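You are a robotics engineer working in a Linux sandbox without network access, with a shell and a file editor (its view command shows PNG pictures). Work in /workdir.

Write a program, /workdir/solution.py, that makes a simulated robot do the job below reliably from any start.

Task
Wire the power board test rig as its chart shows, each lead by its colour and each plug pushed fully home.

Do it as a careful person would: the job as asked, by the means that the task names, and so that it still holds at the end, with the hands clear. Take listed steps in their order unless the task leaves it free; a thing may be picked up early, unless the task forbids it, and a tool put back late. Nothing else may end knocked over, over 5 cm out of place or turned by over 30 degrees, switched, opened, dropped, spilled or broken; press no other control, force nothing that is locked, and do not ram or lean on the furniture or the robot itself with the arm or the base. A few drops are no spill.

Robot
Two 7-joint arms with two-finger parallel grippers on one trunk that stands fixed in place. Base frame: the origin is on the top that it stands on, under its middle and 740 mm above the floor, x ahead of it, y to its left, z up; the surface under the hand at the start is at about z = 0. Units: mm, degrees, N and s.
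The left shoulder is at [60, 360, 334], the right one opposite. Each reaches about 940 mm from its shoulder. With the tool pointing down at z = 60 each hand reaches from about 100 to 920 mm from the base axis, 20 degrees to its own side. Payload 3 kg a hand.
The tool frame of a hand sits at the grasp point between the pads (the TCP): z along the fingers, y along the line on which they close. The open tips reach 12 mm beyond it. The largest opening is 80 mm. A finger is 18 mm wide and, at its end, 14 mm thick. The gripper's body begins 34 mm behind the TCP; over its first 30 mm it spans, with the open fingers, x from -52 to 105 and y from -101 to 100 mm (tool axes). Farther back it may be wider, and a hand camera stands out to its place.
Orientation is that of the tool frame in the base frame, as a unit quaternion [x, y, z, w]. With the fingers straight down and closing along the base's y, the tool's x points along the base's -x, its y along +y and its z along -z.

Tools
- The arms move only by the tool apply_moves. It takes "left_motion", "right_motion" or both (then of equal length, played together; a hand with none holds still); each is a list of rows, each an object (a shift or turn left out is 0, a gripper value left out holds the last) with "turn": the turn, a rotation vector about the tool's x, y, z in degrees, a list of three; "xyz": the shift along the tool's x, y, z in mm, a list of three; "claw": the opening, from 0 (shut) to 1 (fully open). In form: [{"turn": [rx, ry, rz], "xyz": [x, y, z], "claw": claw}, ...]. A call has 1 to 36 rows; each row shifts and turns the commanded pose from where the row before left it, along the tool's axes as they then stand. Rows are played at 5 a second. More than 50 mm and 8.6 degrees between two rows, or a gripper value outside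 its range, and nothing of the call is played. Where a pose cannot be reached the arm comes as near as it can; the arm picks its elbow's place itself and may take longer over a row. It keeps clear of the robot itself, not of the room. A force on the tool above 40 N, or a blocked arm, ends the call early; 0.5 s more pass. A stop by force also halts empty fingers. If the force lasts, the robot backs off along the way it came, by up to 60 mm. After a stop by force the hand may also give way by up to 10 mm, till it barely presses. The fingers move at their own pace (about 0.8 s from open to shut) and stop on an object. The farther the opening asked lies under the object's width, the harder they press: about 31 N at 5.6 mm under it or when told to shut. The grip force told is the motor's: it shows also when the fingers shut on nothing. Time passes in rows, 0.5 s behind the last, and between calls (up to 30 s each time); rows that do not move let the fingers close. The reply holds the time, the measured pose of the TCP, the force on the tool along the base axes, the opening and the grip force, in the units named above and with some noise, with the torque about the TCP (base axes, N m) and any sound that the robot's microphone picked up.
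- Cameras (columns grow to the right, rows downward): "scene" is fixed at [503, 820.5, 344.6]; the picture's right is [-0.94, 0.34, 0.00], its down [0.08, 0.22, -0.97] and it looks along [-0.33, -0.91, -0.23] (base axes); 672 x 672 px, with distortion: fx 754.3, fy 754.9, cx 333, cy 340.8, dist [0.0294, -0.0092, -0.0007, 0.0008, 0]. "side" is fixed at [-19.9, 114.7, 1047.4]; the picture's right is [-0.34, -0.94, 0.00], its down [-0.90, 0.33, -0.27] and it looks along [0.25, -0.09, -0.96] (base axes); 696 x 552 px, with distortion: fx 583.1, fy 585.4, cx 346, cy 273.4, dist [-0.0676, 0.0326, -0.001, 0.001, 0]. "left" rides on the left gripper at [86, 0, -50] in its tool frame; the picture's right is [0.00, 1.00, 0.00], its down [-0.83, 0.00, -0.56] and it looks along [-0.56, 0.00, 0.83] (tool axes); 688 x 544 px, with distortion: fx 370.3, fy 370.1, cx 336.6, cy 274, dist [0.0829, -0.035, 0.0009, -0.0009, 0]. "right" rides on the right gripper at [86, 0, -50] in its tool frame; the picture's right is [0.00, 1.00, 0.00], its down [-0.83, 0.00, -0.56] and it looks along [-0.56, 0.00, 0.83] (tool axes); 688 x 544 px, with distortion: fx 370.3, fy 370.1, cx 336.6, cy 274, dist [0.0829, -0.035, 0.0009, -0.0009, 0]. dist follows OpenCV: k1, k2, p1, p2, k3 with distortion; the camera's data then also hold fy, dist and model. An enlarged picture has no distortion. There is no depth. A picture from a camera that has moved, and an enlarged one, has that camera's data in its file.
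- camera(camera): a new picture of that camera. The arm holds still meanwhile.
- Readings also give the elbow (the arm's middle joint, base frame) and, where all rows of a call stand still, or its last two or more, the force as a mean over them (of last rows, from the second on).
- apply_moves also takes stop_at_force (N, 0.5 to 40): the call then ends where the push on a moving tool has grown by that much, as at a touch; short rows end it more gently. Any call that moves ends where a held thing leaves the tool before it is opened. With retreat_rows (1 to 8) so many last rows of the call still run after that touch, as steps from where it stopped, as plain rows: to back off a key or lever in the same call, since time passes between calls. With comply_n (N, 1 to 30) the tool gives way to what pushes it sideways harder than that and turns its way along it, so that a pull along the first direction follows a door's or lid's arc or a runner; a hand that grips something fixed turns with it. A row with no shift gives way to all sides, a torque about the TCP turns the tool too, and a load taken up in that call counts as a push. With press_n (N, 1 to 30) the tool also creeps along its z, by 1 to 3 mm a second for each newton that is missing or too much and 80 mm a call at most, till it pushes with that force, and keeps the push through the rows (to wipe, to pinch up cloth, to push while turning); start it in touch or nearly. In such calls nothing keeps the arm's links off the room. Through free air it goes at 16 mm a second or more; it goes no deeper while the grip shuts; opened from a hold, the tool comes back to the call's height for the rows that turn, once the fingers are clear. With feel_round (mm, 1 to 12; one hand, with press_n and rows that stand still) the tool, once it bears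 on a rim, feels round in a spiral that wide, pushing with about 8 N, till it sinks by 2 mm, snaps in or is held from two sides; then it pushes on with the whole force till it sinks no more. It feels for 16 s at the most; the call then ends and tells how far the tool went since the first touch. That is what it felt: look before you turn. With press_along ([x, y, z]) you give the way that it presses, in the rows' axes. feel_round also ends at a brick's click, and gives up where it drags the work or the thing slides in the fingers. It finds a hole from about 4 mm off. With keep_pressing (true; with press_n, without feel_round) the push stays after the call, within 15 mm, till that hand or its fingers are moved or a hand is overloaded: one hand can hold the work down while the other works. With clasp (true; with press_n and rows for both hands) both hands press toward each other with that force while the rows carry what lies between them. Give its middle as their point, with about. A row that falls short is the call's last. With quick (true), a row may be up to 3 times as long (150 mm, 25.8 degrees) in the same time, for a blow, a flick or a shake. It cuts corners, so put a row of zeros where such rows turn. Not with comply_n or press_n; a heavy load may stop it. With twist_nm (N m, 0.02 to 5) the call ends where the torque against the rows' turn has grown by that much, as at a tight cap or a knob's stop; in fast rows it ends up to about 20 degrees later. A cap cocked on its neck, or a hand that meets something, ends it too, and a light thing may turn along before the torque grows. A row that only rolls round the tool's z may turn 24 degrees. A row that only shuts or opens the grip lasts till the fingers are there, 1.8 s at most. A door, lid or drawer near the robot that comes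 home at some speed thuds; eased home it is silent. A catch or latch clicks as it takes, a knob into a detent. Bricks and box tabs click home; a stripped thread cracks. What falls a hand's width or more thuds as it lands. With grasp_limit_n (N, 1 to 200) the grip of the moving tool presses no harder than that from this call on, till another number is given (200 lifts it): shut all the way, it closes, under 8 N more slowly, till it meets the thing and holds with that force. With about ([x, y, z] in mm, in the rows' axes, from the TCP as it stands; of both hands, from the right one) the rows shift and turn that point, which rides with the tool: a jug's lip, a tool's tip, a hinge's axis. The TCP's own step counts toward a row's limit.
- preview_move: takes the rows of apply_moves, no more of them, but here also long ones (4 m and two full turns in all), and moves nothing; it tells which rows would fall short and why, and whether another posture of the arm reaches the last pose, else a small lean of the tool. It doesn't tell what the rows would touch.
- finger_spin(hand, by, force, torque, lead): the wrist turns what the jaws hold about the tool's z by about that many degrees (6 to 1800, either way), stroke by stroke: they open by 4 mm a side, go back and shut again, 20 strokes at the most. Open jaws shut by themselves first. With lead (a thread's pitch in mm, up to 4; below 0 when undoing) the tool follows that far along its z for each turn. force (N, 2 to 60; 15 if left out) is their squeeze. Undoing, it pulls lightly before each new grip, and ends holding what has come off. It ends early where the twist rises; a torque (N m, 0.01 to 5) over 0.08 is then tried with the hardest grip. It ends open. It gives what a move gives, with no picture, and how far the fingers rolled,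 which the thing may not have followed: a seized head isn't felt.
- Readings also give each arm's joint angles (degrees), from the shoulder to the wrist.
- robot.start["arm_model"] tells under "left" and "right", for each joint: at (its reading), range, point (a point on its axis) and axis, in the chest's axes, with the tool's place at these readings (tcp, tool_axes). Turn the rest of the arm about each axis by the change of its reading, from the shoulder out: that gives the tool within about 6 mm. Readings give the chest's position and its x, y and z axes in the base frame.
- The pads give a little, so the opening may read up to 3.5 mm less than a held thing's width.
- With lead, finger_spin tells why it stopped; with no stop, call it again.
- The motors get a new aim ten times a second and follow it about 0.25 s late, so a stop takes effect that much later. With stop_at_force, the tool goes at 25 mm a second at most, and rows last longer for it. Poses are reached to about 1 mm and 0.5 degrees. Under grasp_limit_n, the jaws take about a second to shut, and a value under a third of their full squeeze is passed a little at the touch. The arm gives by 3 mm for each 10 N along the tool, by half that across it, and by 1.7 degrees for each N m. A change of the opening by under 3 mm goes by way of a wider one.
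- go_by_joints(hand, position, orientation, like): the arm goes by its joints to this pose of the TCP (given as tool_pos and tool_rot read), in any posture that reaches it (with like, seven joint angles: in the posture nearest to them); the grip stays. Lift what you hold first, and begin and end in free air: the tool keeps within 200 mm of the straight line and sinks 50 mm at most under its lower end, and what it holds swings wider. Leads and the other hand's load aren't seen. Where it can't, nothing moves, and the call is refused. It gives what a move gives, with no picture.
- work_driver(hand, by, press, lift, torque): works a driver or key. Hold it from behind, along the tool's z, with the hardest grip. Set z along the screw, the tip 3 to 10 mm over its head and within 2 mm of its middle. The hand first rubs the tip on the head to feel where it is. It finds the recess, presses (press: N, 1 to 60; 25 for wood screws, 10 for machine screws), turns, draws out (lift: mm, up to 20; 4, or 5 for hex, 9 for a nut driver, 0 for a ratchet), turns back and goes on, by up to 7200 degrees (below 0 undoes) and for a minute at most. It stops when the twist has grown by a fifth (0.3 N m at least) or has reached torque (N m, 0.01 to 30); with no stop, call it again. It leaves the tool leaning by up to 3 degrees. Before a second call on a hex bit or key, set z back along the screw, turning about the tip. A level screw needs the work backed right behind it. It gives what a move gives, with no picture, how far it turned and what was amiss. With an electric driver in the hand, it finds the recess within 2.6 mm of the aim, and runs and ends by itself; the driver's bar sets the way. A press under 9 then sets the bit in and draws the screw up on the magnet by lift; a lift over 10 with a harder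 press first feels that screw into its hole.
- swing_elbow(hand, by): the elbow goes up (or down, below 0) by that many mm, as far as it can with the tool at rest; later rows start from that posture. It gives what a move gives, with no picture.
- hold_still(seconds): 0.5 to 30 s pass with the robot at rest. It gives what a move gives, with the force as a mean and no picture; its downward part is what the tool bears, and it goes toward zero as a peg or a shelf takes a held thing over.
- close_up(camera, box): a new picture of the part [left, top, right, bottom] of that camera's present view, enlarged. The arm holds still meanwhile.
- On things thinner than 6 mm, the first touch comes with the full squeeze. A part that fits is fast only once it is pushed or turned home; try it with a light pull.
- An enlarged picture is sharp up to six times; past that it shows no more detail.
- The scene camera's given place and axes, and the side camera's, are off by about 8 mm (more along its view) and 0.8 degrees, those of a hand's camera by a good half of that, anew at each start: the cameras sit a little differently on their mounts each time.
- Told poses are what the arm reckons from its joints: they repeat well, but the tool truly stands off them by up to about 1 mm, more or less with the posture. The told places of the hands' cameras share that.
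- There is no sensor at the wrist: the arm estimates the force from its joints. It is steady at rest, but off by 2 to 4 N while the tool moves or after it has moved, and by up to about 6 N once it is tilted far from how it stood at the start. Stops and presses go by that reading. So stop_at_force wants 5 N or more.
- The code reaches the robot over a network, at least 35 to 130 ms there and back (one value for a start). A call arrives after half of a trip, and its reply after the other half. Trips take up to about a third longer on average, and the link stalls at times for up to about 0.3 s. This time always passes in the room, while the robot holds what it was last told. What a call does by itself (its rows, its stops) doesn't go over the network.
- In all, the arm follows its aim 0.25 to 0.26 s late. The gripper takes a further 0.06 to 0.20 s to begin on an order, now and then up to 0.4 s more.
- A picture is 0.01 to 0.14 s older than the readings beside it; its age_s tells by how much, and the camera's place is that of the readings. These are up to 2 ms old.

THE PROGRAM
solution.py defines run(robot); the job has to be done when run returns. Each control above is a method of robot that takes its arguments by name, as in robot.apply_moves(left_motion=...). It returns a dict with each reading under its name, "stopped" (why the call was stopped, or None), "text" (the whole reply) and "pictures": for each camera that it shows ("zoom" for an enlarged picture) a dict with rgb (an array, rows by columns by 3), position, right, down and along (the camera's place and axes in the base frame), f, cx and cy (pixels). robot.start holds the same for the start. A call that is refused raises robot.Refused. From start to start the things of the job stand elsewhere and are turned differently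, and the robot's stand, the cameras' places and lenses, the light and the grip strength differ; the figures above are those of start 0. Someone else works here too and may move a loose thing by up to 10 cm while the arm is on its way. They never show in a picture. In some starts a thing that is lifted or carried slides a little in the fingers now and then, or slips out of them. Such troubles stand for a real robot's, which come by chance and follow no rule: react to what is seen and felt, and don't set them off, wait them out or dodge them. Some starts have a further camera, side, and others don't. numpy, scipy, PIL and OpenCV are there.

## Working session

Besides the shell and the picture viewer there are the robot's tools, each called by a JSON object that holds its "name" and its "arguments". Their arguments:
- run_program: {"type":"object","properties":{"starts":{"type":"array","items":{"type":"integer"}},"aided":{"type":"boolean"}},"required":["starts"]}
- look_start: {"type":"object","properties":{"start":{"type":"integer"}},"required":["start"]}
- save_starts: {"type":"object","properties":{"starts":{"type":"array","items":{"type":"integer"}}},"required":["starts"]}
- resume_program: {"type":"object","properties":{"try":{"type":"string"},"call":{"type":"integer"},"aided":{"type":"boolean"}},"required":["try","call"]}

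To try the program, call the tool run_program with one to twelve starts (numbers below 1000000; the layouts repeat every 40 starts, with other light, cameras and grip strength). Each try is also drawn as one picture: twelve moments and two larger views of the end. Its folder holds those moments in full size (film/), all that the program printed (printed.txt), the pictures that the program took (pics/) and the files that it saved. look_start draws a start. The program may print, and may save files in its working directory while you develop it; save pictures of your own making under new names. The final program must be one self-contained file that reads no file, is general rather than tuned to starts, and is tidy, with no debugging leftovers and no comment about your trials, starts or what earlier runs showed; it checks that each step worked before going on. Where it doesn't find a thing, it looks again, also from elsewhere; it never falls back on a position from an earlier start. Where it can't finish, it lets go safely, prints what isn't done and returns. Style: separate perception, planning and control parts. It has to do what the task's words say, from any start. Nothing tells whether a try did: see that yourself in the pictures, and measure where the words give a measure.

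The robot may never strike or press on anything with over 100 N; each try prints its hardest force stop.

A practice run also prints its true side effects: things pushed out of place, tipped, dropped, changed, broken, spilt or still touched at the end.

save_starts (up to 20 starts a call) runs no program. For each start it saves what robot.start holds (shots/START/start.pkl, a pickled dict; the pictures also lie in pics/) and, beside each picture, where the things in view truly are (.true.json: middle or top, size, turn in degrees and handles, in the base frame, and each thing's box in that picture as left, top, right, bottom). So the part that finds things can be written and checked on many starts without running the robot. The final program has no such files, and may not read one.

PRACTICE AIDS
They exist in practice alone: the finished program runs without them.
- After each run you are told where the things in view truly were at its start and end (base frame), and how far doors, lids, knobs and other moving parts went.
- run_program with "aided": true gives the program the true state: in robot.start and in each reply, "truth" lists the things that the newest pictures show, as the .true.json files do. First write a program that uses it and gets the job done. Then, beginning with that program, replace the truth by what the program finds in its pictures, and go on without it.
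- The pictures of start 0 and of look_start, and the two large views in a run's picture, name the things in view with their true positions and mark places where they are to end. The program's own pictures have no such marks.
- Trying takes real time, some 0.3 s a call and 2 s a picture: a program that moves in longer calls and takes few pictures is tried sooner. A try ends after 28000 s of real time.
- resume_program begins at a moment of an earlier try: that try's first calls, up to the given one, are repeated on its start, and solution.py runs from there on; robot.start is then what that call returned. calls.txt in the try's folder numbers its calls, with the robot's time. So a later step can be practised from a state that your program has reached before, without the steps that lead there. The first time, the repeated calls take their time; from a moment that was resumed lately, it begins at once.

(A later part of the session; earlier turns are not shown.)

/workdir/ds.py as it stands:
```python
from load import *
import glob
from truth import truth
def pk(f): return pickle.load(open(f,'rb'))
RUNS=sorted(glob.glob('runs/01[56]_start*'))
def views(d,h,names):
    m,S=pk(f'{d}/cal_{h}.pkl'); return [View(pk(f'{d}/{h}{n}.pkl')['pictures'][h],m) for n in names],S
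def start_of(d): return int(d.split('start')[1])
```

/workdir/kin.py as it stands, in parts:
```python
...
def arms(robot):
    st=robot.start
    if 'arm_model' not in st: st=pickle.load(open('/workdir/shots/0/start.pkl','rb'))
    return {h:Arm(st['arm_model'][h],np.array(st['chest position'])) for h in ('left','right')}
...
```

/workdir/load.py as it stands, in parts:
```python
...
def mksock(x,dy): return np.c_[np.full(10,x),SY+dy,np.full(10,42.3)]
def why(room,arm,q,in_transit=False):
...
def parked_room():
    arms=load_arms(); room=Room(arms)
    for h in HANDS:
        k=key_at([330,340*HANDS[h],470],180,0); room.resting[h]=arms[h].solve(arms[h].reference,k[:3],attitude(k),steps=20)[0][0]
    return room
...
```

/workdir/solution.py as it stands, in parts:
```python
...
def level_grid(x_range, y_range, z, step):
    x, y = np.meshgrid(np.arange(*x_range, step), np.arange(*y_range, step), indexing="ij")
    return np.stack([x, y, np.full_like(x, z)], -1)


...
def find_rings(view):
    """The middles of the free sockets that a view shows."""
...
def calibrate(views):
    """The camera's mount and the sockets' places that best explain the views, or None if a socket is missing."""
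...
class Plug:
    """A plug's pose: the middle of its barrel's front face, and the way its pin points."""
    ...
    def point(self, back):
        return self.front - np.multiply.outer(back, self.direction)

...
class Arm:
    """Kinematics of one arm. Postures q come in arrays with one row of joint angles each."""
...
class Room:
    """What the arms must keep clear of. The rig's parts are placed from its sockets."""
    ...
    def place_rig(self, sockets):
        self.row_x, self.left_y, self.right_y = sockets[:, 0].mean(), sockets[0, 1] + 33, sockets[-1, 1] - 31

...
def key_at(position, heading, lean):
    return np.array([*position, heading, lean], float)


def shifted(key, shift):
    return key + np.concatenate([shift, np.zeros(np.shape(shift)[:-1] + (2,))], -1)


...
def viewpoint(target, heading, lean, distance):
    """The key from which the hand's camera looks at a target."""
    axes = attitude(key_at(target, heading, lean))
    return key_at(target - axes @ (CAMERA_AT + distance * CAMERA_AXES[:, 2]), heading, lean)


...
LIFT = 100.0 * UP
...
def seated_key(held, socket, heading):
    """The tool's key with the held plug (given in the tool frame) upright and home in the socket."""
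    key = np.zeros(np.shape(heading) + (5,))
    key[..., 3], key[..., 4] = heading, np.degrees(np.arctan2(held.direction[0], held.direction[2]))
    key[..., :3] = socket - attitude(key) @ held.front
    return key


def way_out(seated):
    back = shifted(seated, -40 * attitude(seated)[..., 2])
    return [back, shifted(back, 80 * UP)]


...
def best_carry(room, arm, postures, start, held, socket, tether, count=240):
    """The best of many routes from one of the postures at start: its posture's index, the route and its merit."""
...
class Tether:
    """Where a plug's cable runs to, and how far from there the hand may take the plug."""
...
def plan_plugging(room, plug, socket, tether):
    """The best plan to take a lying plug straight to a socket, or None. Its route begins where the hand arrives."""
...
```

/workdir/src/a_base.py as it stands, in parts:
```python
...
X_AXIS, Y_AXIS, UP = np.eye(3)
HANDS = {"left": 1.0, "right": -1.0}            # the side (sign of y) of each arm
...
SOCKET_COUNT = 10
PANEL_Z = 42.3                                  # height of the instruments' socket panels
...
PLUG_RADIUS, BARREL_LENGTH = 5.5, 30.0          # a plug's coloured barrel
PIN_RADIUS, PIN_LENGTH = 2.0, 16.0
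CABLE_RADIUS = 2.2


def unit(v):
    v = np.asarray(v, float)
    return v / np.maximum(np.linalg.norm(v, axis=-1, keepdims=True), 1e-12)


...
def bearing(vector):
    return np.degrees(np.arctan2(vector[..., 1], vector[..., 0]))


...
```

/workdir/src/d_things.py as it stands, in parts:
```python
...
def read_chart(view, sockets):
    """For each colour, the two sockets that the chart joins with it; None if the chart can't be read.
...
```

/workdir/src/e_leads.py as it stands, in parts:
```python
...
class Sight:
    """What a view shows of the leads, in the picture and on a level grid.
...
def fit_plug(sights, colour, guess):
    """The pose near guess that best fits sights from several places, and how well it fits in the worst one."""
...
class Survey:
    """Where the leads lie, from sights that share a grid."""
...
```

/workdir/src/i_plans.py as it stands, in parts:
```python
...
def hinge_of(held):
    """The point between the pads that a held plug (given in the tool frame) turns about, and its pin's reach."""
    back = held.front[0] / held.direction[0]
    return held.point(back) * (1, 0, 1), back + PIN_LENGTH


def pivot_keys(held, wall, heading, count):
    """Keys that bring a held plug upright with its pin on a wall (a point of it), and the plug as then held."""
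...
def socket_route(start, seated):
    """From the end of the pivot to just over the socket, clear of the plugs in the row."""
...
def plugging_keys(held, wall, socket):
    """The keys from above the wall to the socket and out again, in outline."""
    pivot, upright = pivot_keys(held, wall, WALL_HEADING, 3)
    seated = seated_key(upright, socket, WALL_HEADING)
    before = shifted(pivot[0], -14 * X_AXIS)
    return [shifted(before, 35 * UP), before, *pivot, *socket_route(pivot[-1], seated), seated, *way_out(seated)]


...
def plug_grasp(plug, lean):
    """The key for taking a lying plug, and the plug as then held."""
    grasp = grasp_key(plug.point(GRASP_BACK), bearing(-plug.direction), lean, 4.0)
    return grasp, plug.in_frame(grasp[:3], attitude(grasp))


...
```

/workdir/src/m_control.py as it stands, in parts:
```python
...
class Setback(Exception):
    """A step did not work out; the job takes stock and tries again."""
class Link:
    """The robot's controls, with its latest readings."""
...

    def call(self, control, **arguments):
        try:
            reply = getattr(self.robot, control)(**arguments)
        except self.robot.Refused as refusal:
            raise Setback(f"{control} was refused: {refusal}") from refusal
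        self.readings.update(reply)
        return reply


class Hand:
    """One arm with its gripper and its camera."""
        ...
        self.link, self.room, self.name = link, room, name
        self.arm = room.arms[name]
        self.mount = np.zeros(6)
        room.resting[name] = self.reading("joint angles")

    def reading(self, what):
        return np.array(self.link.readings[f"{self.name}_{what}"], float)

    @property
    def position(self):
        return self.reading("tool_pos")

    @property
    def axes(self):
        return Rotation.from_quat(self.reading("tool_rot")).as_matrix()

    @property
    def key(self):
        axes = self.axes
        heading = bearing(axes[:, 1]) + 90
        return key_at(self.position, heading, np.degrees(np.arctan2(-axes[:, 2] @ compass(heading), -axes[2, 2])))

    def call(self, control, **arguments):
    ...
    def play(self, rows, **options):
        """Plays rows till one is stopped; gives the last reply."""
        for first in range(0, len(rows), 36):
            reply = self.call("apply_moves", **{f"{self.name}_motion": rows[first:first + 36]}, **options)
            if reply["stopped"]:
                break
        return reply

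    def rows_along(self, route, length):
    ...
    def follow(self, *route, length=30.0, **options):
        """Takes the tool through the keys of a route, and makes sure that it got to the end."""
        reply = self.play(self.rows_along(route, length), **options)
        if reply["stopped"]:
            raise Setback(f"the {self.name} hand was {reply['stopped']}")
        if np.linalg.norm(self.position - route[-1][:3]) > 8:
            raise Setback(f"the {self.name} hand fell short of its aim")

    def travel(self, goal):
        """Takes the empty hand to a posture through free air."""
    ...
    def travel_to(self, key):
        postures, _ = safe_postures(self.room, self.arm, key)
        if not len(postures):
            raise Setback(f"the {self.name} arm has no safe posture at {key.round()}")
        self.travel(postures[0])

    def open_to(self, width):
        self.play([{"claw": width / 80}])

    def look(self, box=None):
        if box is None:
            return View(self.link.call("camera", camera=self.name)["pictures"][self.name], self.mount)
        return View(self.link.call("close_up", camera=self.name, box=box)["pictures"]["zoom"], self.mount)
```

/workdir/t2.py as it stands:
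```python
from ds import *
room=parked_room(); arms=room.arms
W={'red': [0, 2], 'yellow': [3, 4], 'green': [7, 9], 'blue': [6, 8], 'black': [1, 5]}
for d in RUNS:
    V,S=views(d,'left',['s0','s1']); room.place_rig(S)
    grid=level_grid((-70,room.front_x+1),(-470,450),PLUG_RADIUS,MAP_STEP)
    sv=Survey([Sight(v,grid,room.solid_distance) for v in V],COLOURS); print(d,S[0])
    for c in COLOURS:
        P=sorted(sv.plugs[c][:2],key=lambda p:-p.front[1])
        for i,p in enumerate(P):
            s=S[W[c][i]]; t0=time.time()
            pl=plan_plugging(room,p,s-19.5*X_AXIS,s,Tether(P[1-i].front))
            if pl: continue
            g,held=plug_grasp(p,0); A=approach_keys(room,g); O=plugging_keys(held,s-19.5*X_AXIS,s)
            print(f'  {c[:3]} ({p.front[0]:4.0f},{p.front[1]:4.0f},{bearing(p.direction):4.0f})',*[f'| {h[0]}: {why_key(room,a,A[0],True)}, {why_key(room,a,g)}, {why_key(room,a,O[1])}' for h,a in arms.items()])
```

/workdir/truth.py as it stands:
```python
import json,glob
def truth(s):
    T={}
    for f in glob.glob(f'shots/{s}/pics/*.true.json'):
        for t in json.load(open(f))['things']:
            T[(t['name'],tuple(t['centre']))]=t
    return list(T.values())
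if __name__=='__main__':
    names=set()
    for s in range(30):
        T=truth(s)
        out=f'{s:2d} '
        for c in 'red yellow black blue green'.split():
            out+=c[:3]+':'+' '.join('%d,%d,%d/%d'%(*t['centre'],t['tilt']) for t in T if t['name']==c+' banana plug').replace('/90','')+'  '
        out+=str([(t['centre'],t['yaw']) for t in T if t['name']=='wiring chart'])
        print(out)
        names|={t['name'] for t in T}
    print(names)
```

View /workdir/start0/pics/000_side.png

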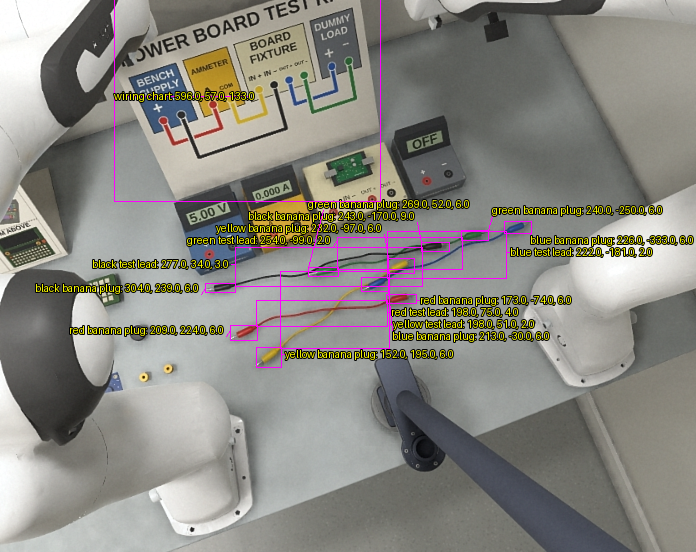

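View /workdir/start0/pics/000_scene.png

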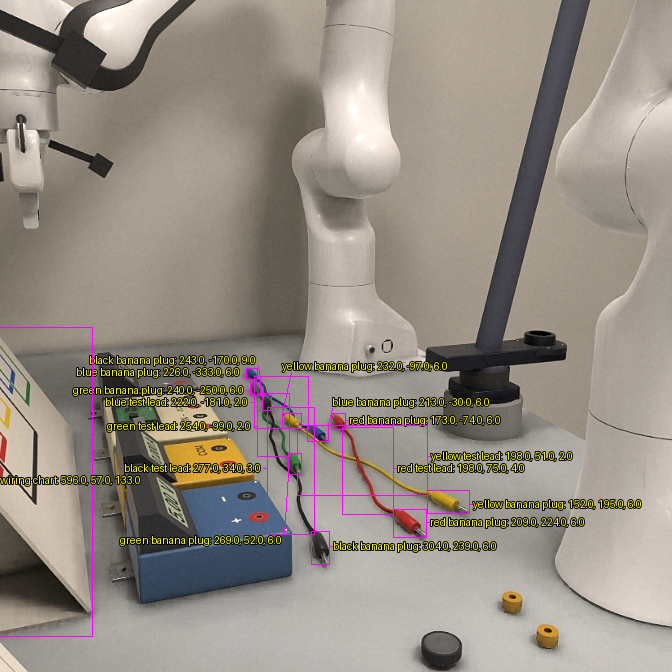

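```bash
cd /workdir && awk '/^@guarded/,0' runs/012_start0/solution.py | head -80; tail -60 runs/012_start0/log.txt | cut -c1-220; python3 truth.py | cut -c1-230 | head -31
```

```text
  #1 apply_moves left 8  [449.8, 271.4, 399.6] q [  6 -29   6 137   3  71  10]  F [0.3, 1.2, 0.7] w 80.0   t 2.2 dt 2.4
  #2 apply_moves right 8  [450.0, -289.2, 400.4] q [  5 -29   4 138   2  72   8]  F [-0.6, -0.6, 1.2] w 80.0   t 4.5 dt 1.6
  #3 go_by_joints left 0  [330.1, 399.7, 420.5] q [  6 -55 -10 150  -8  84   0] ('dq', array([-0.8,  0. ,  0.5, -0.1,  0.6, -0. , -0.8])) F [0.3, 0.0, -0.8] w 80.0   t 6.1 dt 1.3
  #4 apply_moves left 1  [330.0, 399.9, 420.2] q [  6 -55 -10 150  -8  84   0]  F [0.1, 0.3, -0.5] w 21.8   t 7.3 dt 2.1
  #5 go_by_joints right 0  [330.0, -399.9, 419.4] q [  2 -54  -8 150  -6  84  -2] ('dq', array([-0.6, -0.2,  0.3,  0.2,  0.5, -0.3, -0.7])) F [0.3, 1.4, -0.3] w 80.0   t 8.8 dt 1.5
  #6 apply_moves right 1  [330.0, -399.8, 419.8] q [  2 -54  -8 150  -6  84  -2]  F [0.1, 1.2, -0.4] w 22.0   t 10.1 dt 1.3
  #7 go_by_joints right 0  [248.8, -162.7, 221.9] q [ 38 -30  -3 164  19  64 -20] ('dq', array([-0.8, -0.2,  1.1,  0. ,  0.3, -0.1, -0.2])) F [0.3, 0.5, 1.5] w 22.0   t 12.0 dt 2.0
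  #8 go_by_joints right 0  [213.7, -43.4, 163.8] q [ 92 -17 -31 164 -17  32 -16] ('dq', array([-0.4,  0.2,  0.6, -0.2,  0.1,  0.1,  0.1])) F [-0.5, -0.2, 0.3] w 22.0   t 14.4 dt 2.9
  #9 camera right dt 1.9
  #10 apply_moves right 5  [213.8, -44.3, 33.3] q [ 84  16 -12 160  36   5 -55]  F [-0.6, 0.4, 1.5] w 22.0   t 16.2 dt 2.0
  #11 apply_moves right 4  [213.0, -44.0, 14.7] q [ 80  20  -5 158  44   2 -61]  F [-0.8, 0.1, 9.5] w 22.0   t 17.6 dt 2.5
  #12 apply_moves right 1  [214.3, -43.8, 15.2] q [ 81  20  -6 158  43   3 -61]  F [2.5, -1.4, 8.3] w 10.7   t 18.9 dt 4.4
  #13 apply_moves right 3  [212.3, -44.8, 81.3] q [104   4 -37 164  11  13 -35]  F [-0.1, -0.2, 0.4] w 10.7   t 20.1 dt 4.5
  #14 camera right dt 2.0
[{'name': 'blue banana plug', 'centre': [212.0, -31.0, 72.0], 'size': [11.0, 11.0, 46.0], 'yaw': 7.0, 'tilt': 90, 'foot_top_z': [66.0, 78.0]}, {'name': 'blue banana plug', 'centre': [226.0, -323.0, 6.0], 'size': [11.0, 1
  #15 apply_moves right 16  [294.7, -81.2, 34.4] q [ 93  20 -36 152  53  26   7]  F [0.0, 1.1, 1.0] w 10.5   t 24.1 dt 11.7
  #16 camera right dt 2.8
[{'name': 'blue banana plug', 'centre': [307.0, -81.0, 23.0], 'size': [11.0, 11.0, 46.0], 'yaw': -170.0, 'tilt': 80, 'foot_top_z': [14.0, 33.0]}, {'name': 'blue banana plug', 'centre': [224.0, -308.0, 6.0], 'size': [11.0
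  #17 go_by_joints left 0  [466.6, 404.0, 335.9] q [-14 -35  10 158  -4  37  18] ('dq', array([ 0.2,  0. , -0.4, -0.2, -0. ,  0.4, -0.1])) F [-2.5, 0.1, 1.5] w 21.8   t 26.2 dt 6.4
  #18 go_by_joints left 0  [514.4, 400.9, 250.2] q [-33 -15  31 166   1 -11  35] ('dq', array([ 1.3, -0. , -0.7,  0. ,  2.3,  0.2, -1.7])) F [-1.5, 1.7, 0.8] w 21.8   t 28.2 dt 4.4
  #19 go_by_joints left 0  [453.6, 263.1, 150.2] q [-36   3  31 163 -63 -16  32] ('dq', array([ 10.8,  -0.5, -10.8,  -0.3,  -1.3,  -0.3,   1.7])) F [-0.9, 2.6, 1.4] w 21.8   t 30.5 dt 7.3
  #20 go_by_joints left 0  [300.0, 200.0, 129.5] q [ -58   20   50  161 -120  -22   22] ('dq', array([ 2. , -1.3, -2.5,  0.9,  3.8, -1. , -4.3])) F [-0.7, 0.8, 0.4] w 21.8   t 32.7 dt 7.3
  #21 camera left dt 1.9
  #22 apply_moves right 2  [294.6, -81.3, 34.6] q [ 93  20 -36 152  52  26   7]  F [-0.7, 1.2, 1.1] w 11.1   t 33.9 dt 2.5
  #23 apply_moves right 11 {'stop_at_force': 5} [303.0, -81.2, 33.3] q [ 92  21 -36 151  52  27   7]  F [-1.2, 1.0, 1.0] w 11.1  stopped in row 8 (right hand): the force on the tool changed by as much as was asked; the  
  #24 close_up left dt 2.4
[{'name': 'blue banana plug', 'centre': [315.0, -81.0, 22.0], 'size': [11.0, 11.0, 46.0], 'yaw': -171.0, 'tilt': 80, 'foot_top_z': [12.0, 32.0]}, {'name': 'blue banana plug', 'centre': [224.0, -308.0, 6.0], 'size': [11.0
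  #25 apply_moves right 6  [303.7, -81.1, 38.3] q [ 92  20 -37 152  51  27   8]  F [-5.1, -0.2, 0.4] w 11.1   t 38.1 dt 5.5
  #26 close_up left dt 1.8
75 [-1.24, 0.84, 0.36] [{'name': 'blue banana plug', 'centre': [315.0, -81.0, 26.0], 'size': [11.0, 11.0, 46.0], 'yaw': 177.0, 'tilt': 77, 'foot_top_z': [16.0, 37.0]}, {'name': 'blue banana plug', 'centre': [224.0, -308.
  #27 apply_moves right 8  [310.0, -80.8, 46.0] q [ 93  19 -39 152  48  27  10]  F [-0.5, 2.2, 1.1] w 12.3   t 40.5 dt 10.9
  #28 close_up left dt 2.1
65 [-1.39, 0.78, 0.4] [{'name': 'blue banana plug', 'centre': [319.0, -80.0, 32.0], 'size': [11.0, 11.0, 46.0], 'yaw': 179.0, 'tilt': 52, 'foot_top_z': [13.0, 51.0]}, {'name': 'blue banana plug', 'centre': [224.0, -308.0
  #29 apply_moves right 7  [310.7, -82.0, 52.9] q [ 94  18 -41 152  45  28  11]  F [-1.1, 0.5, 0.5] w 11.1   t 42.7 dt 7.5
  #30 close_up left dt 2.1
55 [-1.29, 0.77, 0.31] [{'name': 'blue banana plug', 'centre': [321.0, -82.0, 36.0], 'size': [11.0, 11.0, 46.0], 'yaw': -180.0, 'tilt': 44, 'foot_top_z': [16.0, 57.0]}, {'name': 'blue banana plug', 'centre': [224.0, -307
  #31 apply_moves right 8  [315.3, -81.0, 58.4] q [ 94  17 -42 152  43  29  12]  F [-2.0, 0.1, 1.3] w 11.1   t 45.1 dt 5.7
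  #32 close_up left dt 1.5
45 [-1.29, 0.78, 0.37] [{'name': 'blue banana plug', 'centre': [324.0, -81.0, 40.0], 'size': [11.0, 11.0, 46.0], 'yaw': -180.0, 'tilt': 35, 'foot_top_z': [18.0, 63.0]}, {'name': 'blue banana plug', 'centre': [224.0, -305
  #33 apply_moves right 8  [320.4, -81.7, 65.1] q [ 94  16 -44 152  41  30  14]  F [-2.4, -0.3, 0.1] w 11.2   t 47.5 dt 5.5
  #34 close_up left dt 1.6
35 [-1.37, 0.78, 0.33] [{'name': 'blue banana plug', 'centre': [327.0, -82.0, 46.0], 'size': [11.0, 11.0, 46.0], 'yaw': 179.0, 'tilt': 26, 'foot_top_z': [22.0, 69.0]}, {'name': 'blue banana plug', 'centre': [225.0, -304.
  #35 apply_moves right 7  [325.2, -81.6, 69.1] q [ 95  15 -44 151  39  30  14]  F [-2.0, -0.2, 0.7] w 11.2   t 49.7 dt 5.3
  #36 close_up left dt 2.3
25 [-1.5, 0.83, 0.25] [{'name': 'blue banana plug', 'centre': [330.0, -82.0, 49.0], 'size': [11.0, 11.0, 46.0], 'yaw': -180.0, 'tilt': 18, 'foot_top_z': [25.0, 73.0]}, {'name': 'blue banana plug', 'centre': [230.0, -302.
  #37 apply_moves right 8  [332.7, -80.9, 72.7] q [ 94  15 -45 150  38  31  15]  F [-1.8, 0.9, 0.6] w 11.2   t 52.2 dt 5.0
  #38 close_up left dt 1.5
15 [-1.44, 0.86, 0.56] [{'name': 'blue banana plug', 'centre': [334.0, -81.0, 52.0], 'size': [11.0, 11.0, 46.0], 'yaw': -180.0, 'tilt': 6, 'foot_top_z': [28.0, 76.0]}, {'name': 'blue banana plug', 'centre': [231.0, -298.
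  #39 apply_moves right 2  [332.6, -80.8, 72.7] q [ 94  15 -45 150  38  31  15]  F [-0.4, 0.9, 0.8] w 10.7   t 53.4 dt 1.3
  #40 apply_moves right 2  [311.9, -81.4, 113.3] q [102   1 -55 156  16  31  33]  F [-0.6, 0.0, 1.1] w 10.7   t 54.4 dt 2.2
  #41 camera right dt 1.9
[{'name': 'blue banana plug', 'centre': [313.0, -82.0, 92.0], 'size': [11.0, 11.0, 46.0], 'yaw': 180.0, 'tilt': 7, 'foot_top_z': [69.0, 116.0]}, {'name': 'blue banana plug', 'centre': [234.0, -286.0, 9.0], 'size': [11.0,
 0 red:209,224,6 173,-74,6  yel:152,195,6 232,-97,6  bla:304,239,6 243,-170,9  blu:213,-30,6 226,-333,6  gre:269,52,6 240,-250,6  [([596.0, 57.0, 133.0], -90.0)]
 1 red:118,106,6 48,-190,6  yel:262,209,6 247,-94,10/92  bla:212,83,6 313,-318,6  blu:212,-47,6 164,-347,6  gre:270,69,6 270,-235,6  [([595.0, -28.0, 133.0], -88.0)]
 2 red:-6,195,6 93,-91,9/93  yel:150,136,6 85,-160,6  bla:233,222,6 257,-192,6  blu:89,71,6 165,-223,6  gre:214,-7,6 200,-310,6  [([545.0, 37.0, 133.0], -91.0)]
 3 red:118,189,6/89 269,28,16/103  yel:224,247,6 218,-57,6  bla:273,198,6 239,-214,6  blu:155,71,6/85 200,-228,6  gre:277,25,6 243,-277,6  [([598.0, -9.0, 133.0], -89.0)]
 4 red:49,100,6 90,-201,6  yel:157,163,6 109,-137,6  bla:220,194,6 238,-211,6  blu:172,-15,6 195,-318,6  gre:241,57,6 203,-244,6  [([551.0, -36.0, 133.0], -90.0)]
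 5 red:147,200,6 133,-103,6  yel:192,338,6 189,34,6  bla:229,239,6 264,-173,6  blu:160,28,6 191,-275,6  gre:224,162,6 191,-140,6  [([548.0, 84.0, 133.0], -91.0)]
 6 red:189,149,6 160,-151,6  yel:262,241,6 227,-61,6  bla:300,186,6 241,-219,6  blu:156,101,6 204,-197,6  gre:271,93,6/87 277,-210,6  [([594.0, -19.0, 133.0], -91.0)]
 7 red:162,157,6 129,-145,6  yel:199,285,6 241,-16,6  bla:301,225,6 303,-189,6  blu:200,85,6 139,-213,6  gre:274,116,6 234,-185,6  [([593.0, 11.0, 133.0], -91.0)]
 8 red:166,181,6 153,-122,6  yel:212,245,6 225,-58,6  bla:298,220,6 315,-194,6  blu:191,64,6 192,-240,6  gre:280,37,6 261,-267,6  [([589.0, -7.0, 133.0], -93.0)]
 9 red:115,129,6 98,-175,6  yel:239,294,6 258,-10,6  bla:304,184,6 314,-230,6  blu:102,7,10/92 231,-268,6  gre:199,151,6 274,-144,6  [([591.0, 0.0, 133.0], -90.0)]
10 red:181,89,6 157,-210,6  yel:229,102,6 242,-202,6  bla:296,120,6 301,-293,6  blu:147,-12,6 205,-310,6  gre:265,-31,6 254,-335,6  [([587.0, -121.0, 133.0], -92.0)]
11 red:222,314,6 128,25,6  yel:244,187,6 191,-103,9/89  bla:279,190,6 307,-223,6  blu:221,46,6 163,-253,6  gre:265,87,6/88 252,-214,6  [([593.0, -6.0, 133.0], -92.0)]
12 red:58,160,6 136,-134,6  yel:221,229,6 239,-74,6  bla:308,180,6 315,-233,6  blu:192,74,6 202,-229,6  gre:282,-16,6 247,-318,6  [([592.0, -10.0, 133.0], -92.0)]
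13 red:198,324,6 114,33,6/87  yel:126,194,6 158,-108,6  bla:313,325,6 296,-89,6  blu:220,114,6 176,-187,6  gre:278,41,6 227,-259,6  [([586.0, 65.0, 133.0], -87.0)]
14 red:113,183,6 196,-108,6/88  yel:242,258,6 232,-46,6  bla:309,163,6 304,-251,6  blu:155,93,6 176,-210,6  gre:283,11,6 219,-286,6  [([593.0, 30.0, 133.0], -90.0)]
15 red:208,205,6 177,-97,6/88  yel:213,42,6 120,-247,6  bla:273,160,6 309,-252,6  blu:116,-94,6/88 234,-374,6  gre:268,-32,6 305,-333,6  [([596.0, -160.0, 133.0], -91.0)]
16 red:151,258,6 159,-45,6  yel:246,157,6 145,-130,6  bla:303,239,6 303,-175,6  blu:208,8,6 177,-294,6  gre:273,54,6 295,-249,6  [([596.0, -14.0, 133.0], -92.0)]
17 red:113,187,6 93,-116,6  yel:252,267,6 228,-36,6  bla:300,178,6 303,-236,6  blu:202,45,6 121,-248,6  gre:264,37,6 200,-260,6  [([593.0, 65.0, 133.0], -88.0)]
18 red:218,148,6 236,-155,6  yel:323,289,6 242,-4,6  bla:273,207,6/88 305,-205,6  blu:217,75,6 188,-228,6  gre:266,35,6 234,-267,6  [([602.0, 25.0, 133.0], -90.0)]
19 red:88,147,6 59,-156,6  yel:218,219,6 195,-84,6  bla:256,196,6 253,-217,6  blu:140,-29,6 199,-328,6  gre:170,127,6 185,-177,6  [([541.0, 0.0, 133.0], -90.0)]
20 red:101,205,6 138,-97,6  yel:270,134,6 182,-157,6  bla:309,225,6 309,-188,6  blu:225,-63,6 322,-350,6  gre:280,39,6 274,-265,6/88  [([603.0, 41.0, 133.0], -90.0)]
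21 red:137,225,6 96,-76,6  yel:243,223,6 182,-75,6  bla:300,268,6 294,-146,6  blu:208,139,6/87 236,-164,6/89  gre:267,57,6 209,-242,6  [([602.0, -17.0, 133.0], -90.0)]
22 red:77,140,6 180,-145,9/88  yel:213,159,6 118,-127,6  bla:294,261,6 296,-153,6  blu:209,85,6 163,-216,6  gre:279,26,6 280,-278,6  [([600.0, -11.0, 133.0], -91.0)]
23 red:194,107,6 93,-179,6  yel:204,226,6 251,-74,6  bla:271,95,6 312,-316,6  blu:198,44,6 167,-258,6  gre:259,21,6 246,-281,6  [([585.0, -159.0, 133.0], -93.0)]
24 red:146,253,6 138,-51,6  yel:263,233,6 250,-71,6  bla:290,313,6 295,-101,6  blu:190,188,6 214,-115,6  gre:266,111,6 243,-192,6  [([591.0, 50.0, 133.0], -90.0)]
25 red:153,225,6 86,-72,6  yel:211,253,6 242,-50,6  bla:249,244,6 310,-166,6  blu:146,112,6 259,-169,6  gre:255,52,6 222,-249,6  [([595.0, 14.0, 133.0], -90.0)]
26 red:124,209,6 143,-94,6  yel:235,171,6 188,-129,6  bla:289,261,6 297,-153,6  blu:152,91,6 187,-211,6  gre:277,2,6 213,-296,6  [([586.0, -14.0, 133.0], -92.0)]
27 red:145,155,6 130,-148,6  yel:208,108,6 236,-194,6  bla:279,110,6 241,-302,6  blu:191,-28,6 198,-332,6  gre:285,-59,6 340,-358,6  [([593.0, 13.0, 133.0], -88.0)]
28 red:47,178,6 107,-120,6  yel:189,264,6 173,-39,6  bla:231,227,6 194,-185,6  blu:162,50,6 165,-254,6  gre:227,87,6 256,-216,6  [([539.0, 6.0, 133.0], -87.0)]
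29 red:176,34,6 145,-269,6  yel:241,177,6 226,-127,6  bla:308,156,6 226,-247,6  blu:281,49,6 244,-252,6  gre:284,-28,6 308,-330,6  [([592.0, -86.0, 133.0], -88.0)]
{'wiring chart', 'black test lead', 'green test lead', 'blue banana plug', 'yellow test lead', 'blue test lead', 'red test lead', 'green banana plug', 'yellow banana plug', 'red banana plug', 'black banana plug'}
```

```bash
cd /workdir && tail -48 runs/012_start0/solution.py
```

```text
np.set_printoptions(precision=1, suppress=True, linewidth=200)
_log=open('log.txt','a')
def print(*a): _log.write(' '.join(str(v) for v in a)+'\n'); _log.flush()
def make_arms(st):
    if 'arm_model' not in st: st=pickle.load(open('/workdir/shots/0/start.pkl','rb'))
    return {h:Arm(h,st['arm_model'][h],np.array(st['chest position']),np.array(st['chest axes'])) for h in HANDS}
_call=Link.call
def _logged(self,control,**k):
    self.n=getattr(self,'n',0)+1; t=_time.time()
    try: o=_call(self,control,**k)
    except Setback as e: print('  #%d'%self.n,control,'REFUSED',e,k); raise
    h=k.get('hand') or k.get('camera') or ('left' if 'left_motion' in k else 'right')
    if control in('camera','close_up'): print('  #%d'%self.n,control,h,'dt %.1f'%(_time.time()-t)); return o
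    ex={a:b for a,b in k.items() if a in('stop_at_force','press_n','feel_round')}
    print('  #%d'%self.n,control,h,len(k.get(h+'_motion',[])),ex or '',o[h+'_tool_pos'],'q',np.round(o[h+'_joint angles']).astype(int),('dq',np.array(o[h+'_joint angles'])-k['like']) if 'like' in k else '','F',o[h+'_ft_force'],'w',o[h+'_opening'],o.get('heard',''),(o['stopped'] or '')[:90],'t',o['clock'],'dt %.1f'%(_time.time()-t))
    return o
Link.call=_logged
def true_plugs(o,c):
    T=o['truth']; T=T if isinstance(T,list) else T['things']
    return [t for t in T if t['name']==c+' banana plug']
def snap(hand,name,box=None):
    o=hand.link.call('camera',camera=hand.name) if box is None else hand.link.call('close_up',camera=hand.name,box=box)
    o=dict(o); o['tool']=(hand.position,hand.axes); o['mount']=hand.mount; pickle.dump(o,open(name+'.pkl','wb')); return o
def run(robot):
    link=Link(robot); room=Room(make_arms(robot.start)); H={h:Hand(link,room,h) for h in HANDS}
    for h,hand in H.items():
        k=hand.key; k[2]=400; k2=k.copy(); k2[0]=450; hand.follow(k,k2)
    for h,hand in H.items(): hand.travel_to(key_at([330,400*HANDS[h],420],180,0)); hand.open_to(22)
    room.place_rig(np.c_[np.full(10,358),np.linspace(232,-235,10),np.full(10,42.3)])
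    d=compass(92.+0); c=np.array([213,-30,5.5]); plug=Plug(c+7*d,d)
    g=key_at(plug.point(21)+8*UP,bearing(d)+180,0)
    def K(phi,zt,gap,lean=-10):
        P=np.array([340-gap-37*np.sin(np.radians(phi)),-81.4,zt+37*np.cos(np.radians(phi))]); k=key_at(P,180,lean); k[:3]-=8*attitude(k)[:,2]; return k
    hand=H['right']
    q,_=safe_postures(room,hand.arm,shifted(g,150*UP))
    s,_=rehearse(room,hand.arm,q,[shifted(g,150*UP),g,shifted(g,70*UP),shifted(K(80,20,10),50*UP),K(80,20,10),K(15,30,0)])
    hand.travel(q[s.argmax()]); snap(hand,'a')
    hand.follow(shifted(g,20*UP)); hand.follow(g,length=5)
    hand.open_to(0); hand.follow(shifted(g,70*UP)); print(true_plugs(snap(hand,'b'),'blue'))
    hand.follow(shifted(g,70*UP),shifted(K(80,20,10),50*UP),K(80,20,10)); print(true_plugs(snap(hand,'c'),'blue'))
    H['left'].travel_to(key_at([300,200,130],90,35)); snap(H['left'],'d')
    hand.play([{'claw':0},{}],grasp_limit_n=10)
    hand.play(hand.rows_along([K(80,20,-6)],1.5),stop_at_force=5); print(true_plugs(snap(H['left'],'e',[250,190,430,370]),'blue'))
    for i,phi in enumerate(range(75,5,-10)):
        hand.play(hand.rows_along([K(phi,20+(80-phi)/7,0)],1.5)+[{},{}])
        print(phi,link.readings['left_mean force'],true_plugs(snap(H['left'],'f%d'%i,[250,190,430,370]),'blue'))
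    hand.play([{'claw':0},{}],grasp_limit_n=200)
    hand.follow(shifted(hand.key,[-20,0,40])); print(true_plugs(snap(hand,'g'),'blue'))
```

```bash
cd /workdir && cat > src/n_skills.py <<'EOF'


# ---- Handling a plug -----------------------------------------------------------------

NARROW = 17.0                                   # the opening with which the fingers go down among the leads
FULL_GRIP, PIVOT_GRIP = 200.0, 10.0             # N


def look_closely(hand, plan, place):
    """Goes through the plan's two lookouts; gives what they show round a place."""
    grid = level_grid(place[0] + np.array([-70, 70]), place[1] + np.array([-70, 70]), place[2], MAP_STEP)
    hand.open_to(NARROW)
    hand.travel(plan.posture)
    first = hand.look()
    hand.follow(plan.approach[1])
    return [Sight(view, grid, hand.room.solid_distance) for view in (hand.look(), first)]


def take_hold(hand, grasp, widths):
    """Goes down to a grasp and shuts the fingers on something whose width lies in a range."""
    hand.follow(shifted(grasp, 22 * UP))
    hand.play(hand.rows_along([grasp], 4.0), stop_at_force=14)
    if hand.position[2] > grasp[2] + 4:
        raise Setback("the fingers came down on something")
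    hand.grip(FULL_GRIP)
    if not widths[0] < hand.opening < widths[1]:
        raise Setback(f"the fingers shut to {hand.opening:.1f} mm")


def make_sure_of_hold(hand):
    if not BARREL_WIDTHS[0] < hand.opening < BARREL_WIDTHS[1]:
        raise Setback("the plug slipped from the fingers")


def touch_wall(hand, held, wall):
    """Moves the pin up to the wall; gives the plug as that shows it to be held."""
    hinge, reach = hinge_of(held)
    direction = hand.axes @ held.direction

    def reach_to_wall():
        return (wall[0] - (hand.position + hand.axes @ hinge)[0]) / direction[0]

    for _ in range(4):
        if reach_to_wall() < 27:
            break
        ahead = shifted(hand.key, (reach_to_wall() - 26) * X_AXIS)
        if hand.play(hand.rows_along([ahead], 1.5), stop_at_force=5)["stopped"] and reach_to_wall() < reach + 9:
            print('reach',reach,reach_to_wall())
            return Plug(held.front + (reach_to_wall() - reach) * held.direction, held.direction)
    raise Setback("the pin did not meet the instrument's front")


def stand_upright(hand, held, wall):
    """Rolls the held plug upright against the wall; gives it as then held."""
    held = touch_wall(hand, held, wall)
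    keys, upright = pivot_keys(held, wall, hand.key[3], 12)
    hand.grip(PIVOT_GRIP)
    hand.follow(*keys, length=2.5)
    hand.grip(FULL_GRIP)
    make_sure_of_hold(hand)
    return upright


def push_home(hand, held, socket):
    """Takes the upright plug from the wall to the socket and pushes it home."""
    seated = seated_key(held, socket, hand.key[3])
    hand.follow(*socket_route(hand.key, seated), length=12)
    hand.follow(shifted(seated, (PIN_LENGTH + 2) * UP), length=4)
    reply = hand.play([{}] * 3, press_n=16, feel_round=6, press_along=(hand.axes.T @ -UP).tolist())
    print('insert',hand.position-seated[:3],reply.get('heard'),reply['stopped'])
    if hand.position[2] > seated[2] + 3:
        raise Setback("the plug did not go in")


def let_go(hand):
    hand.open_to(NARROW + 3)
    hand.follow(*way_out(hand.key), length=20)
EOF
python3 - <<'EOF'
import re
s=open('/workdir/src/m_control.py').read()
s=s.replace('''    def call(self, control, **arguments):
        reply = self.link.call(control, **arguments)
        self.room''','''    @property
    def opening(self):
        return float(self.reading("opening"))

    def call(self, control, **arguments):
        reply = self.link.call(control, **arguments)
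        self.room''')
s=s.replace('''    def look(self, box=None):''','''    def grip(self, force):
        self.play([{"claw": 0.0}, {}], grasp_limit_n=force)

    def look(self, box=None):''')
open('/workdir/src/m_control.py','w').write(s)
s=open('/workdir/src/a_base.py').read()
s=s.replace('CABLE_RADIUS = 2.2\n','CABLE_RADIUS = 2.2\nBARREL_WIDTHS = (8.5, 12.8)                     # what the opening reads on a barrel\n')
open('/workdir/src/a_base.py','w').write(s)
EOF
cat > src/p_job.py <<'EOF'


# ======================================================================================
# The job
# ======================================================================================

class Job:
    def __init__(self, robot):
        self.link = Link(robot)
        self.room = Room(make_arms(robot.start))
        self.hands = {name: Hand(self.link, self.room, name) for name in HANDS}
        self.sockets = None                     # from left to right
        self.wiring = None                      # each colour's two sockets
        self.seated = set()                     # the sockets that hold their plug
        self.failures = []

    def park(self, hand):
        hand.travel_to(key_at([490, 330 * HANDS[hand.name], 540], 180, 0))

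    def get_ready(self):
        for hand in self.hands.values():
            raised = shifted(hand.key, max(0, 400 - hand.position[2]) * UP)
            hand.follow(raised, key_at([470, raised[1], 480], *raised[3:]), length=48)
        for hand in self.hands.values():
            self.park(hand)
        centre = np.array([330, 0, PANEL_Z])
        found = []
        for hand in self.hands.values():
            hand.travel_to(viewpoint(centre, 180, -15, 450))
            views = [hand.look()]
            rings = find_rings(views[0])
            centre = (rings.max(0) + rings.min(0)) / 2
            if not found:
                self.room.place_rig(rings)
            keys = [viewpoint(centre, *view) for view in ((135, -20, 380), (180, -40, 410), (225, -20, 380))]
            for key in keys + [key_at([centre[0] + 50, centre[1], 380], 180, 0)]:
                hand.travel_to(key)
                views.append(hand.look())
            hand.mount, hand.sockets = calibrate(views)
            found.append(hand.sockets)
            self.sockets = np.mean(found, 0)
            self.room.place_rig(self.sockets)
            self.wiring = self.wiring or read_chart(views[-1], hand.sockets)
            self.park(hand)

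    def survey(self, hand):
        grid = level_grid((-70, self.room.front_x + 1), (-470, 450), PLUG_RADIUS, MAP_STEP)
        hand.open_to(NARROW)
        sights = []
        for y in sorted((150, -180), key=lambda y: y * HANDS[hand.name]):
            hand.travel_to(viewpoint(np.array([self.room.front_x - 90, y, 0]), 180, -35, 380))
            sights.append(Sight(hand.look(), grid, self.room.solid_distance))
        self.park(hand)
        return Survey(sights, COLOURS)

    def free_sockets(self, colour):
        return [k for k in self.wiring[colour] if k not in self.seated]

    def choose(self, survey):
        options = []
        for colour in COLOURS:
            free = self.free_sockets(colour)
            plugs = sorted(survey.plugs[colour][:len(free)], key=lambda plug: -plug.front[1])
            if len(plugs) < len(free):
                print('missing',colour); continue
            for n, (plug, k) in enumerate(zip(plugs, free)):
                if any(np.linalg.norm(plug.front-f)<10 for f in self.failures): continue
                socket = self.sockets[k]
                if len(free) == 2:
                    tether = Tether(plugs[1 - n].front)
                else:
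                    anchor = self.sockets[sum(self.wiring[colour]) - k] + 40 * UP
                    tether = Tether(anchor, np.linalg.norm(anchor - socket) + 90)
                plan = plan_plugging(self.room, plug, socket - 19.5 * X_AXIS, socket, tether)
                print(colour,k,plug.front,bearing(plug.direction).round(),round(plug.score,2),plan and (plan.hand,round(plan.merit,2)))
                if plan:
                    options.append((plan.merit + 2 * (len(free) == 1) + plug.front[0]/200, colour, plug, k, tether, plan))
        return max(options, key=lambda option: option[0], default=[None])[1:]

    def plug_in(self, colour, guess, k, tether, plan):
        hand = self.hands[plan.hand]
        socket = hand.sockets[k]
        wall = socket - 19.5 * X_AXIS
        sights = look_closely(hand, plan, guess.front)
        plug, quality = fit_plug(sights, colour, guess)
        print('fit',plug.front,plug.direction*100,quality,'truth',dev_truth(hand,colour,plug))
        grasp, held = plug_grasp(plug, plan.approach[-1][4])
        held = Plug(held.front * (1, 0, 1), unit(held.direction * (1, 0, 1)))
        take_hold(hand, grasp, BARREL_WIDTHS)
        hand.follow(shifted(grasp, LIFT), length=15)
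        onward = plugging_keys(held, wall, socket)
        carry = best_carry(self.room, hand.arm, self.room.resting[hand.name][None], hand.key, onward, tether)
        if not carry:
            raise Setback("no way to the wall")
        hand.follow(*carry[1][1:], carry[1][-1] + onward[1] - onward[0], length=20)
        make_sure_of_hold(hand)
        dev_note(hand,colour,'at wall')
        held = stand_upright(hand, held, wall)
        dev_note(hand,colour,'upright')
        push_home(hand, held, socket)
        self.seated.add(k)
        self.room.plugged.append(self.sockets[k])
        let_go(hand)
        dev_note(hand,colour,'done')

    def work(self):
        hand = self.hands["right"]
        while len(self.seated) < SOCKET_COUNT:
            dev_checkpoint(self)
            choice = self.choose(self.survey(hand))
            if not choice:
                break
            hand = self.hands[choice[-1].hand]
            try:
                self.plug_in(*choice)
            except Setback as setback:
                print('SETBACK',setback)
                self.failures.append(choice[1].front)
                hand.open_to(NARROW)
                hand.follow(shifted(hand.key, 100 * UP))
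EOF
cat > dev.py <<'EOF'

# ---- development only
import builtins, pickle, time as _time, os, traceback
np.set_printoptions(precision=1, suppress=True, linewidth=200)
_log=open('log.txt','a')
def print(*a): _log.write(' '.join(str(v) for v in a)+'\n'); _log.flush()
def make_arms(st):
    if 'arm_model' not in st: st=pickle.load(open('/workdir/shots/0/start.pkl','rb'))
    return {h:Arm(h,st['arm_model'][h],np.array(st['chest position']),np.array(st['chest axes'])) for h in HANDS}
_call=Link.call
def _logged(self,control,**k):
    self.n=getattr(self,'n',0)+1; t=_time.time()
    try: o=_call(self,control,**k)
    except Setback as e: print('  #%d'%self.n,control,'REFUSED',e,k); raise
    h=k.get('hand') or k.get('camera') or ('left' if 'left_motion' in k else 'right')
    if control in('camera','close_up'):
        pickle.dump({a:b for a,b in o.items() if a in('pictures','truth')},open('p%d.pkl'%self.n,'wb'))
        print('  #%d'%self.n,control,h); return o
    ex={a:b for a,b in k.items() if a in('stop_at_force','press_n','feel_round','grasp_limit_n')}
    print('  #%d'%self.n,control[:5],h[0],len(k.get(h+'_motion',[])),ex or '',o[h+'_tool_pos'],'q',np.round(o[h+'_joint angles']).astype(int),'F',o[h+'_ft_force'],'w',o[h+'_opening'],o.get('heard',''),(o['stopped'] or '')[:70],'t',o['clock'],'dt %.0f'%(_time.time()-t))
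    return o
Link.call=_logged
def true_plugs(o,c):
    T=o.get('truth',[]); T=T if isinstance(T,list) else T['things']
    return [t for t in T if t['name']==c+' banana plug']
def dev_truth(hand,colour,plug):
    T=true_plugs(hand.link.readings,colour)
    if not T: return None
    t=min(T,key=lambda t:np.linalg.norm(t['centre']-plug.point(7)))
    return plug.point(7)-t['centre'],round(float((bearing(plug.direction)-t['yaw'])%180-90),1),t['tilt']
def dev_note(hand,colour,what):
    if 'truth' in hand.link.readings:
        hand.look(); print(what,[(t['centre'],t['yaw'],t['tilt']) for t in true_plugs(hand.link.readings,colour)])
def dev_checkpoint(job):
    st={k:v for k,v in vars(job).items() if k not in('link','room','hands')}
    st['_hands']={h:{k:v for k,v in vars(hand).items() if k not in('link','room','arm')} for h,hand in job.hands.items()}
    st['_room']={k:v for k,v in vars(job.room).items() if k not in('arms','resting')}
    pickle.dump(st,open('state%d.pkl'%job.link.n,'wb')); print('CHECKPOINT',job.link.n,sorted(job.seated),'t',job.link.readings['clock'],'cpu %.0f'%_time.process_time())
def dev_restore(job,run,n):
    st=pickle.load(open(f'/workdir/runs/{run}/state{n}.pkl','rb')); job.link.n=n
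    for h,v in st.pop('_hands').items(): vars(job.hands[h]).update(v)
    vars(job.room).update(st.pop('_room')); vars(job).update(st)
def guarded(f):
    def run(robot):
        try: f(robot)
        except Exception: print(traceback.format_exc()); builtins.print('EXC',traceback.format_exc().splitlines()[-1])
    return run
EOF
cat > e2.py <<'EOF'
@guarded
def run(robot):
    job=Job(robot)
    if RESUME: dev_restore(job,*RESUME)
    else: job.get_ready()
    job.work()
EOF
cat > mk.sh <<'EOF'
#!/bin/bash
# mk.sh experiment.py [run call]
cd /workdir; cat src/[a-z]_*.py dev.py > solution.py
if [ -n "$2" ]; then echo "RESUME=('$2',$3)" >> solution.py; else echo "RESUME=None" >> solution.py; fi
cat $1 >> solution.py; python3 -c "import ast;ast.parse(open('solution.py').read())"; python3 -m pyflakes solution.py 2>/dev/null | head
EOF
chmod +x mk.sh; ./mk.sh e2.py
sed -i 's/key_at(\[330,340\*HANDS\[h\],470\],180,0)/key_at([490,330*HANDS[h],540],180,0)/' load.py
python3 - <<'EOF'
from load import *
room=parked_room()
for x,dy in((307,48),(358,48),(358,-100),(307,-100)):
    room.place_rig(mksock(x,dy))
    for h,a in room.arms.items(): print(x,dy,h,room.resting[h].round(),why(room,a,room.resting[h],True))
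room=parked_room()
for h,a in room.arms.items(): print(why(room,a,room.resting[h],True))
EOF
python3 t2.py | cut -c1-200 | head -50
```

```text
307 48 left [  2. -22.   2. 111.   1.  91.   3.] furn:wr 2.83
307 48 right [  2. -22.   2. 111.   1.  91.   3.] furn:up 0.86
358 48 left [  2. -22.   2. 111.   1.  91.   3.] furn:wr 4.53
358 48 right [  2. -22.   2. 111.   1.  91.   3.] furn:up 0.86
358 -100 left [  2. -22.   2. 111.   1.  91.   3.] furn:wr 4.53
358 -100 right [  2. -22.   2. 111.   1.  91.   3.] furn:wr 4.53
307 -100 left [  2. -22.   2. 111.   1.  91.   3.] furn:wr 2.83
307 -100 right [  2. -22.   2. 111.   1.  91.   3.] furn:wr 2.83
furn:wr 2.60
furn:up 1.27
runs/015_start2 [307.13 232.92  42.45]
  red ( -11, 205, 110) | l: self -0.27, j4 0.66, j5 1.25 | r: otherarm:wr -1.31, trunk:wr 0.56, j7 1.66
  red (  95, -98, -70) | l: trunk:fing 1.55, trunk:cam -1.85, j4 1.45 | r: j4 0.59, trunk:cam -1.85, j7 1.90
  gre ( 200,-319, -90) | l: otherbase:body 1.36, otherbase:body -0.51, j7 1.67 | r: j6 0.77, ownbase:body -0.51, j5 1.25
  blu (  85,  78, 110) | l: j4 0.57, trunk:body -1.52, j7 1.93 | r: trunk:body 1.66, trunk:body -1.52, j4 1.83
  bla ( 256,-200, -90) | l: trunk:elb 1.04, furn:fing 0.03, j7 1.49 | r: j4 0.75, furn:fing 0.03, trunk:fore 1.99
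runs/016_start1 [358.05 182.1   42.67]
  red ( 119, 117,  80) | l: j4 0.54, trunk:cam -0.55, j4 1.20 | r: trunk:fore 1.11, trunk:cam -0.55, j7 1.88
  blu ( 162,-356,-100) | l: otherbase:body -0.48, otherbase:body -2.19, j7 2.28 | r: ownbase:body -0.48, ownbase:body -2.19, j4 0.91
  bla ( 319,-329, -70) | l: j2 2.57, furn:fing -0.80, j7 1.60 | r: j4 0.75, furn:fing -0.80, j4 2.17
runs/016_start10 [357.28 132.21  42.75]
  blu ( 142,  -3, 110) | l: j4 1.64, trunk:body -0.63, j7 1.88 | r: j4 1.49, trunk:body -0.63, j4 1.20
  blu ( 206,-319, -80) | l: otherbase:body 1.43, otherbase:body -0.74, furn:wr 2.47 | r: j6 0.64, ownbase:body -0.74, j4 0.64
runs/016_start11 [356.92 232.52  42.6 ]
  red ( 224, 324,  70) | l: j6 0.15, ownbase:body -0.44, j4 0.96 | r: otherbase:body 1.85, otherbase:body -0.44, furn:wr 2.47
  red ( 122,  16,-110) | l: j4 1.19, trunk:body -0.61, j4 1.94 | r: trunk:body 1.68, trunk:body -0.61, j7 1.59
  bla ( 306,-232, -90) | l: j2 3.17, furn:fing 0.00, j7 2.20 | r: j6 0.62, furn:fing 0.00, trunk:elb 1.85
runs/016_start15 [357.71 132.7   42.59]
  yel ( 119,-255,-100) | l: otherarm:wr 0.15, otherarm:wr -0.37, j7 1.59 | r: self 0.11, j4 0.53, j4 2.01
  blu ( 236,-383, -70) | l: otherbase:body 2.02, otherbase:body 0.01, furn:wr 2.47 | r: j6 0.56, ownbase:body 0.01, j4 0.63
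  bla ( 308,-261, -90) | l: otherbase:body 2.74, furn:fing -0.12, j7 2.07 | r: j5 0.00, furn:fing -0.12, j4 1.58
runs/016_start22 [356.61 232.55  42.43]
  red (  72, 147, 110) | l: j6 0.26, trunk:cam 0.07, j4 0.96 | r: otherarm:wr 1.80, trunk:cam 0.07, furn:wr 2.47
runs/016_start3 [357.57 232.36  42.35]
  blu ( 152,  77, 100) | l: j4 1.08, trunk:body -0.85, j7 1.82 | r: trunk:body 2.06, trunk:body -0.85, j4 2.31
runs/016_start5 [307.29 283.67  41.97]
  red ( 132,-112, -90) | l: trunk:fore 2.40, trunk:body 0.79, j6 1.08 | r: trunk:fore 0.62, trunk:body 0.79, furn:up 1.14
  yel ( 190, 352,  90) | l: ownbase:body 0.49, ownbase:body -1.67, j4 1.34 | r: otherbase:body 0.49, otherbase:body -1.68, furn:up 1.07
  yel ( 189,  28, -90) | l: j4 1.33, trunk:body -0.13, trunk:cam 2.16 | r: j7 1.05, trunk:body -0.13, furn:up 1.15
  blu ( 156,  35, 100) | l: j4 1.34, trunk:body -1.58, j7 1.53 | r: furn:up 1.55, trunk:body -1.59, trunk:fore 1.19
  blu ( 194,-282, -80) | l: otherbase:body 1.80, otherbase:body 0.01, j7 1.45 | r: j6 0.74, ownbase:body 0.01, j4 1.10
  bla ( 266,-181, -80) | l: trunk:fore 1.11, furn:fing -0.80, trunk:fore 1.22 | r: j6 0.63, furn:fing -0.80, trunk:fore 1.11
runs/016_start9 [357.09 231.45  42.43]
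  red ( 112, 140,  90) | l: j5 0.50, trunk:cam -0.02, j4 0.97 | r: trunk:fore 1.11, trunk:cam -0.02, furn:wr 2.47
  blu (  94,  18, 120) | l: j4 1.02, trunk:body -1.87, j7 1.82 | r: trunk:fing 1.52, trunk:body -1.87, trunk:elb 1.82
  bla ( 305, 190,  90) | l: j6 0.48, furn:fing 0.22, j4 1.15 | r: furn:up 2.48, furn:fing 0.22, j7 1.88
  bla ( 311,-240, -90) | l: otherbase:body 3.50, furn:fing -0.80, j7 2.19 | r: j6 0.63, furn:fing -0.80, trunk:elb 1.89
```

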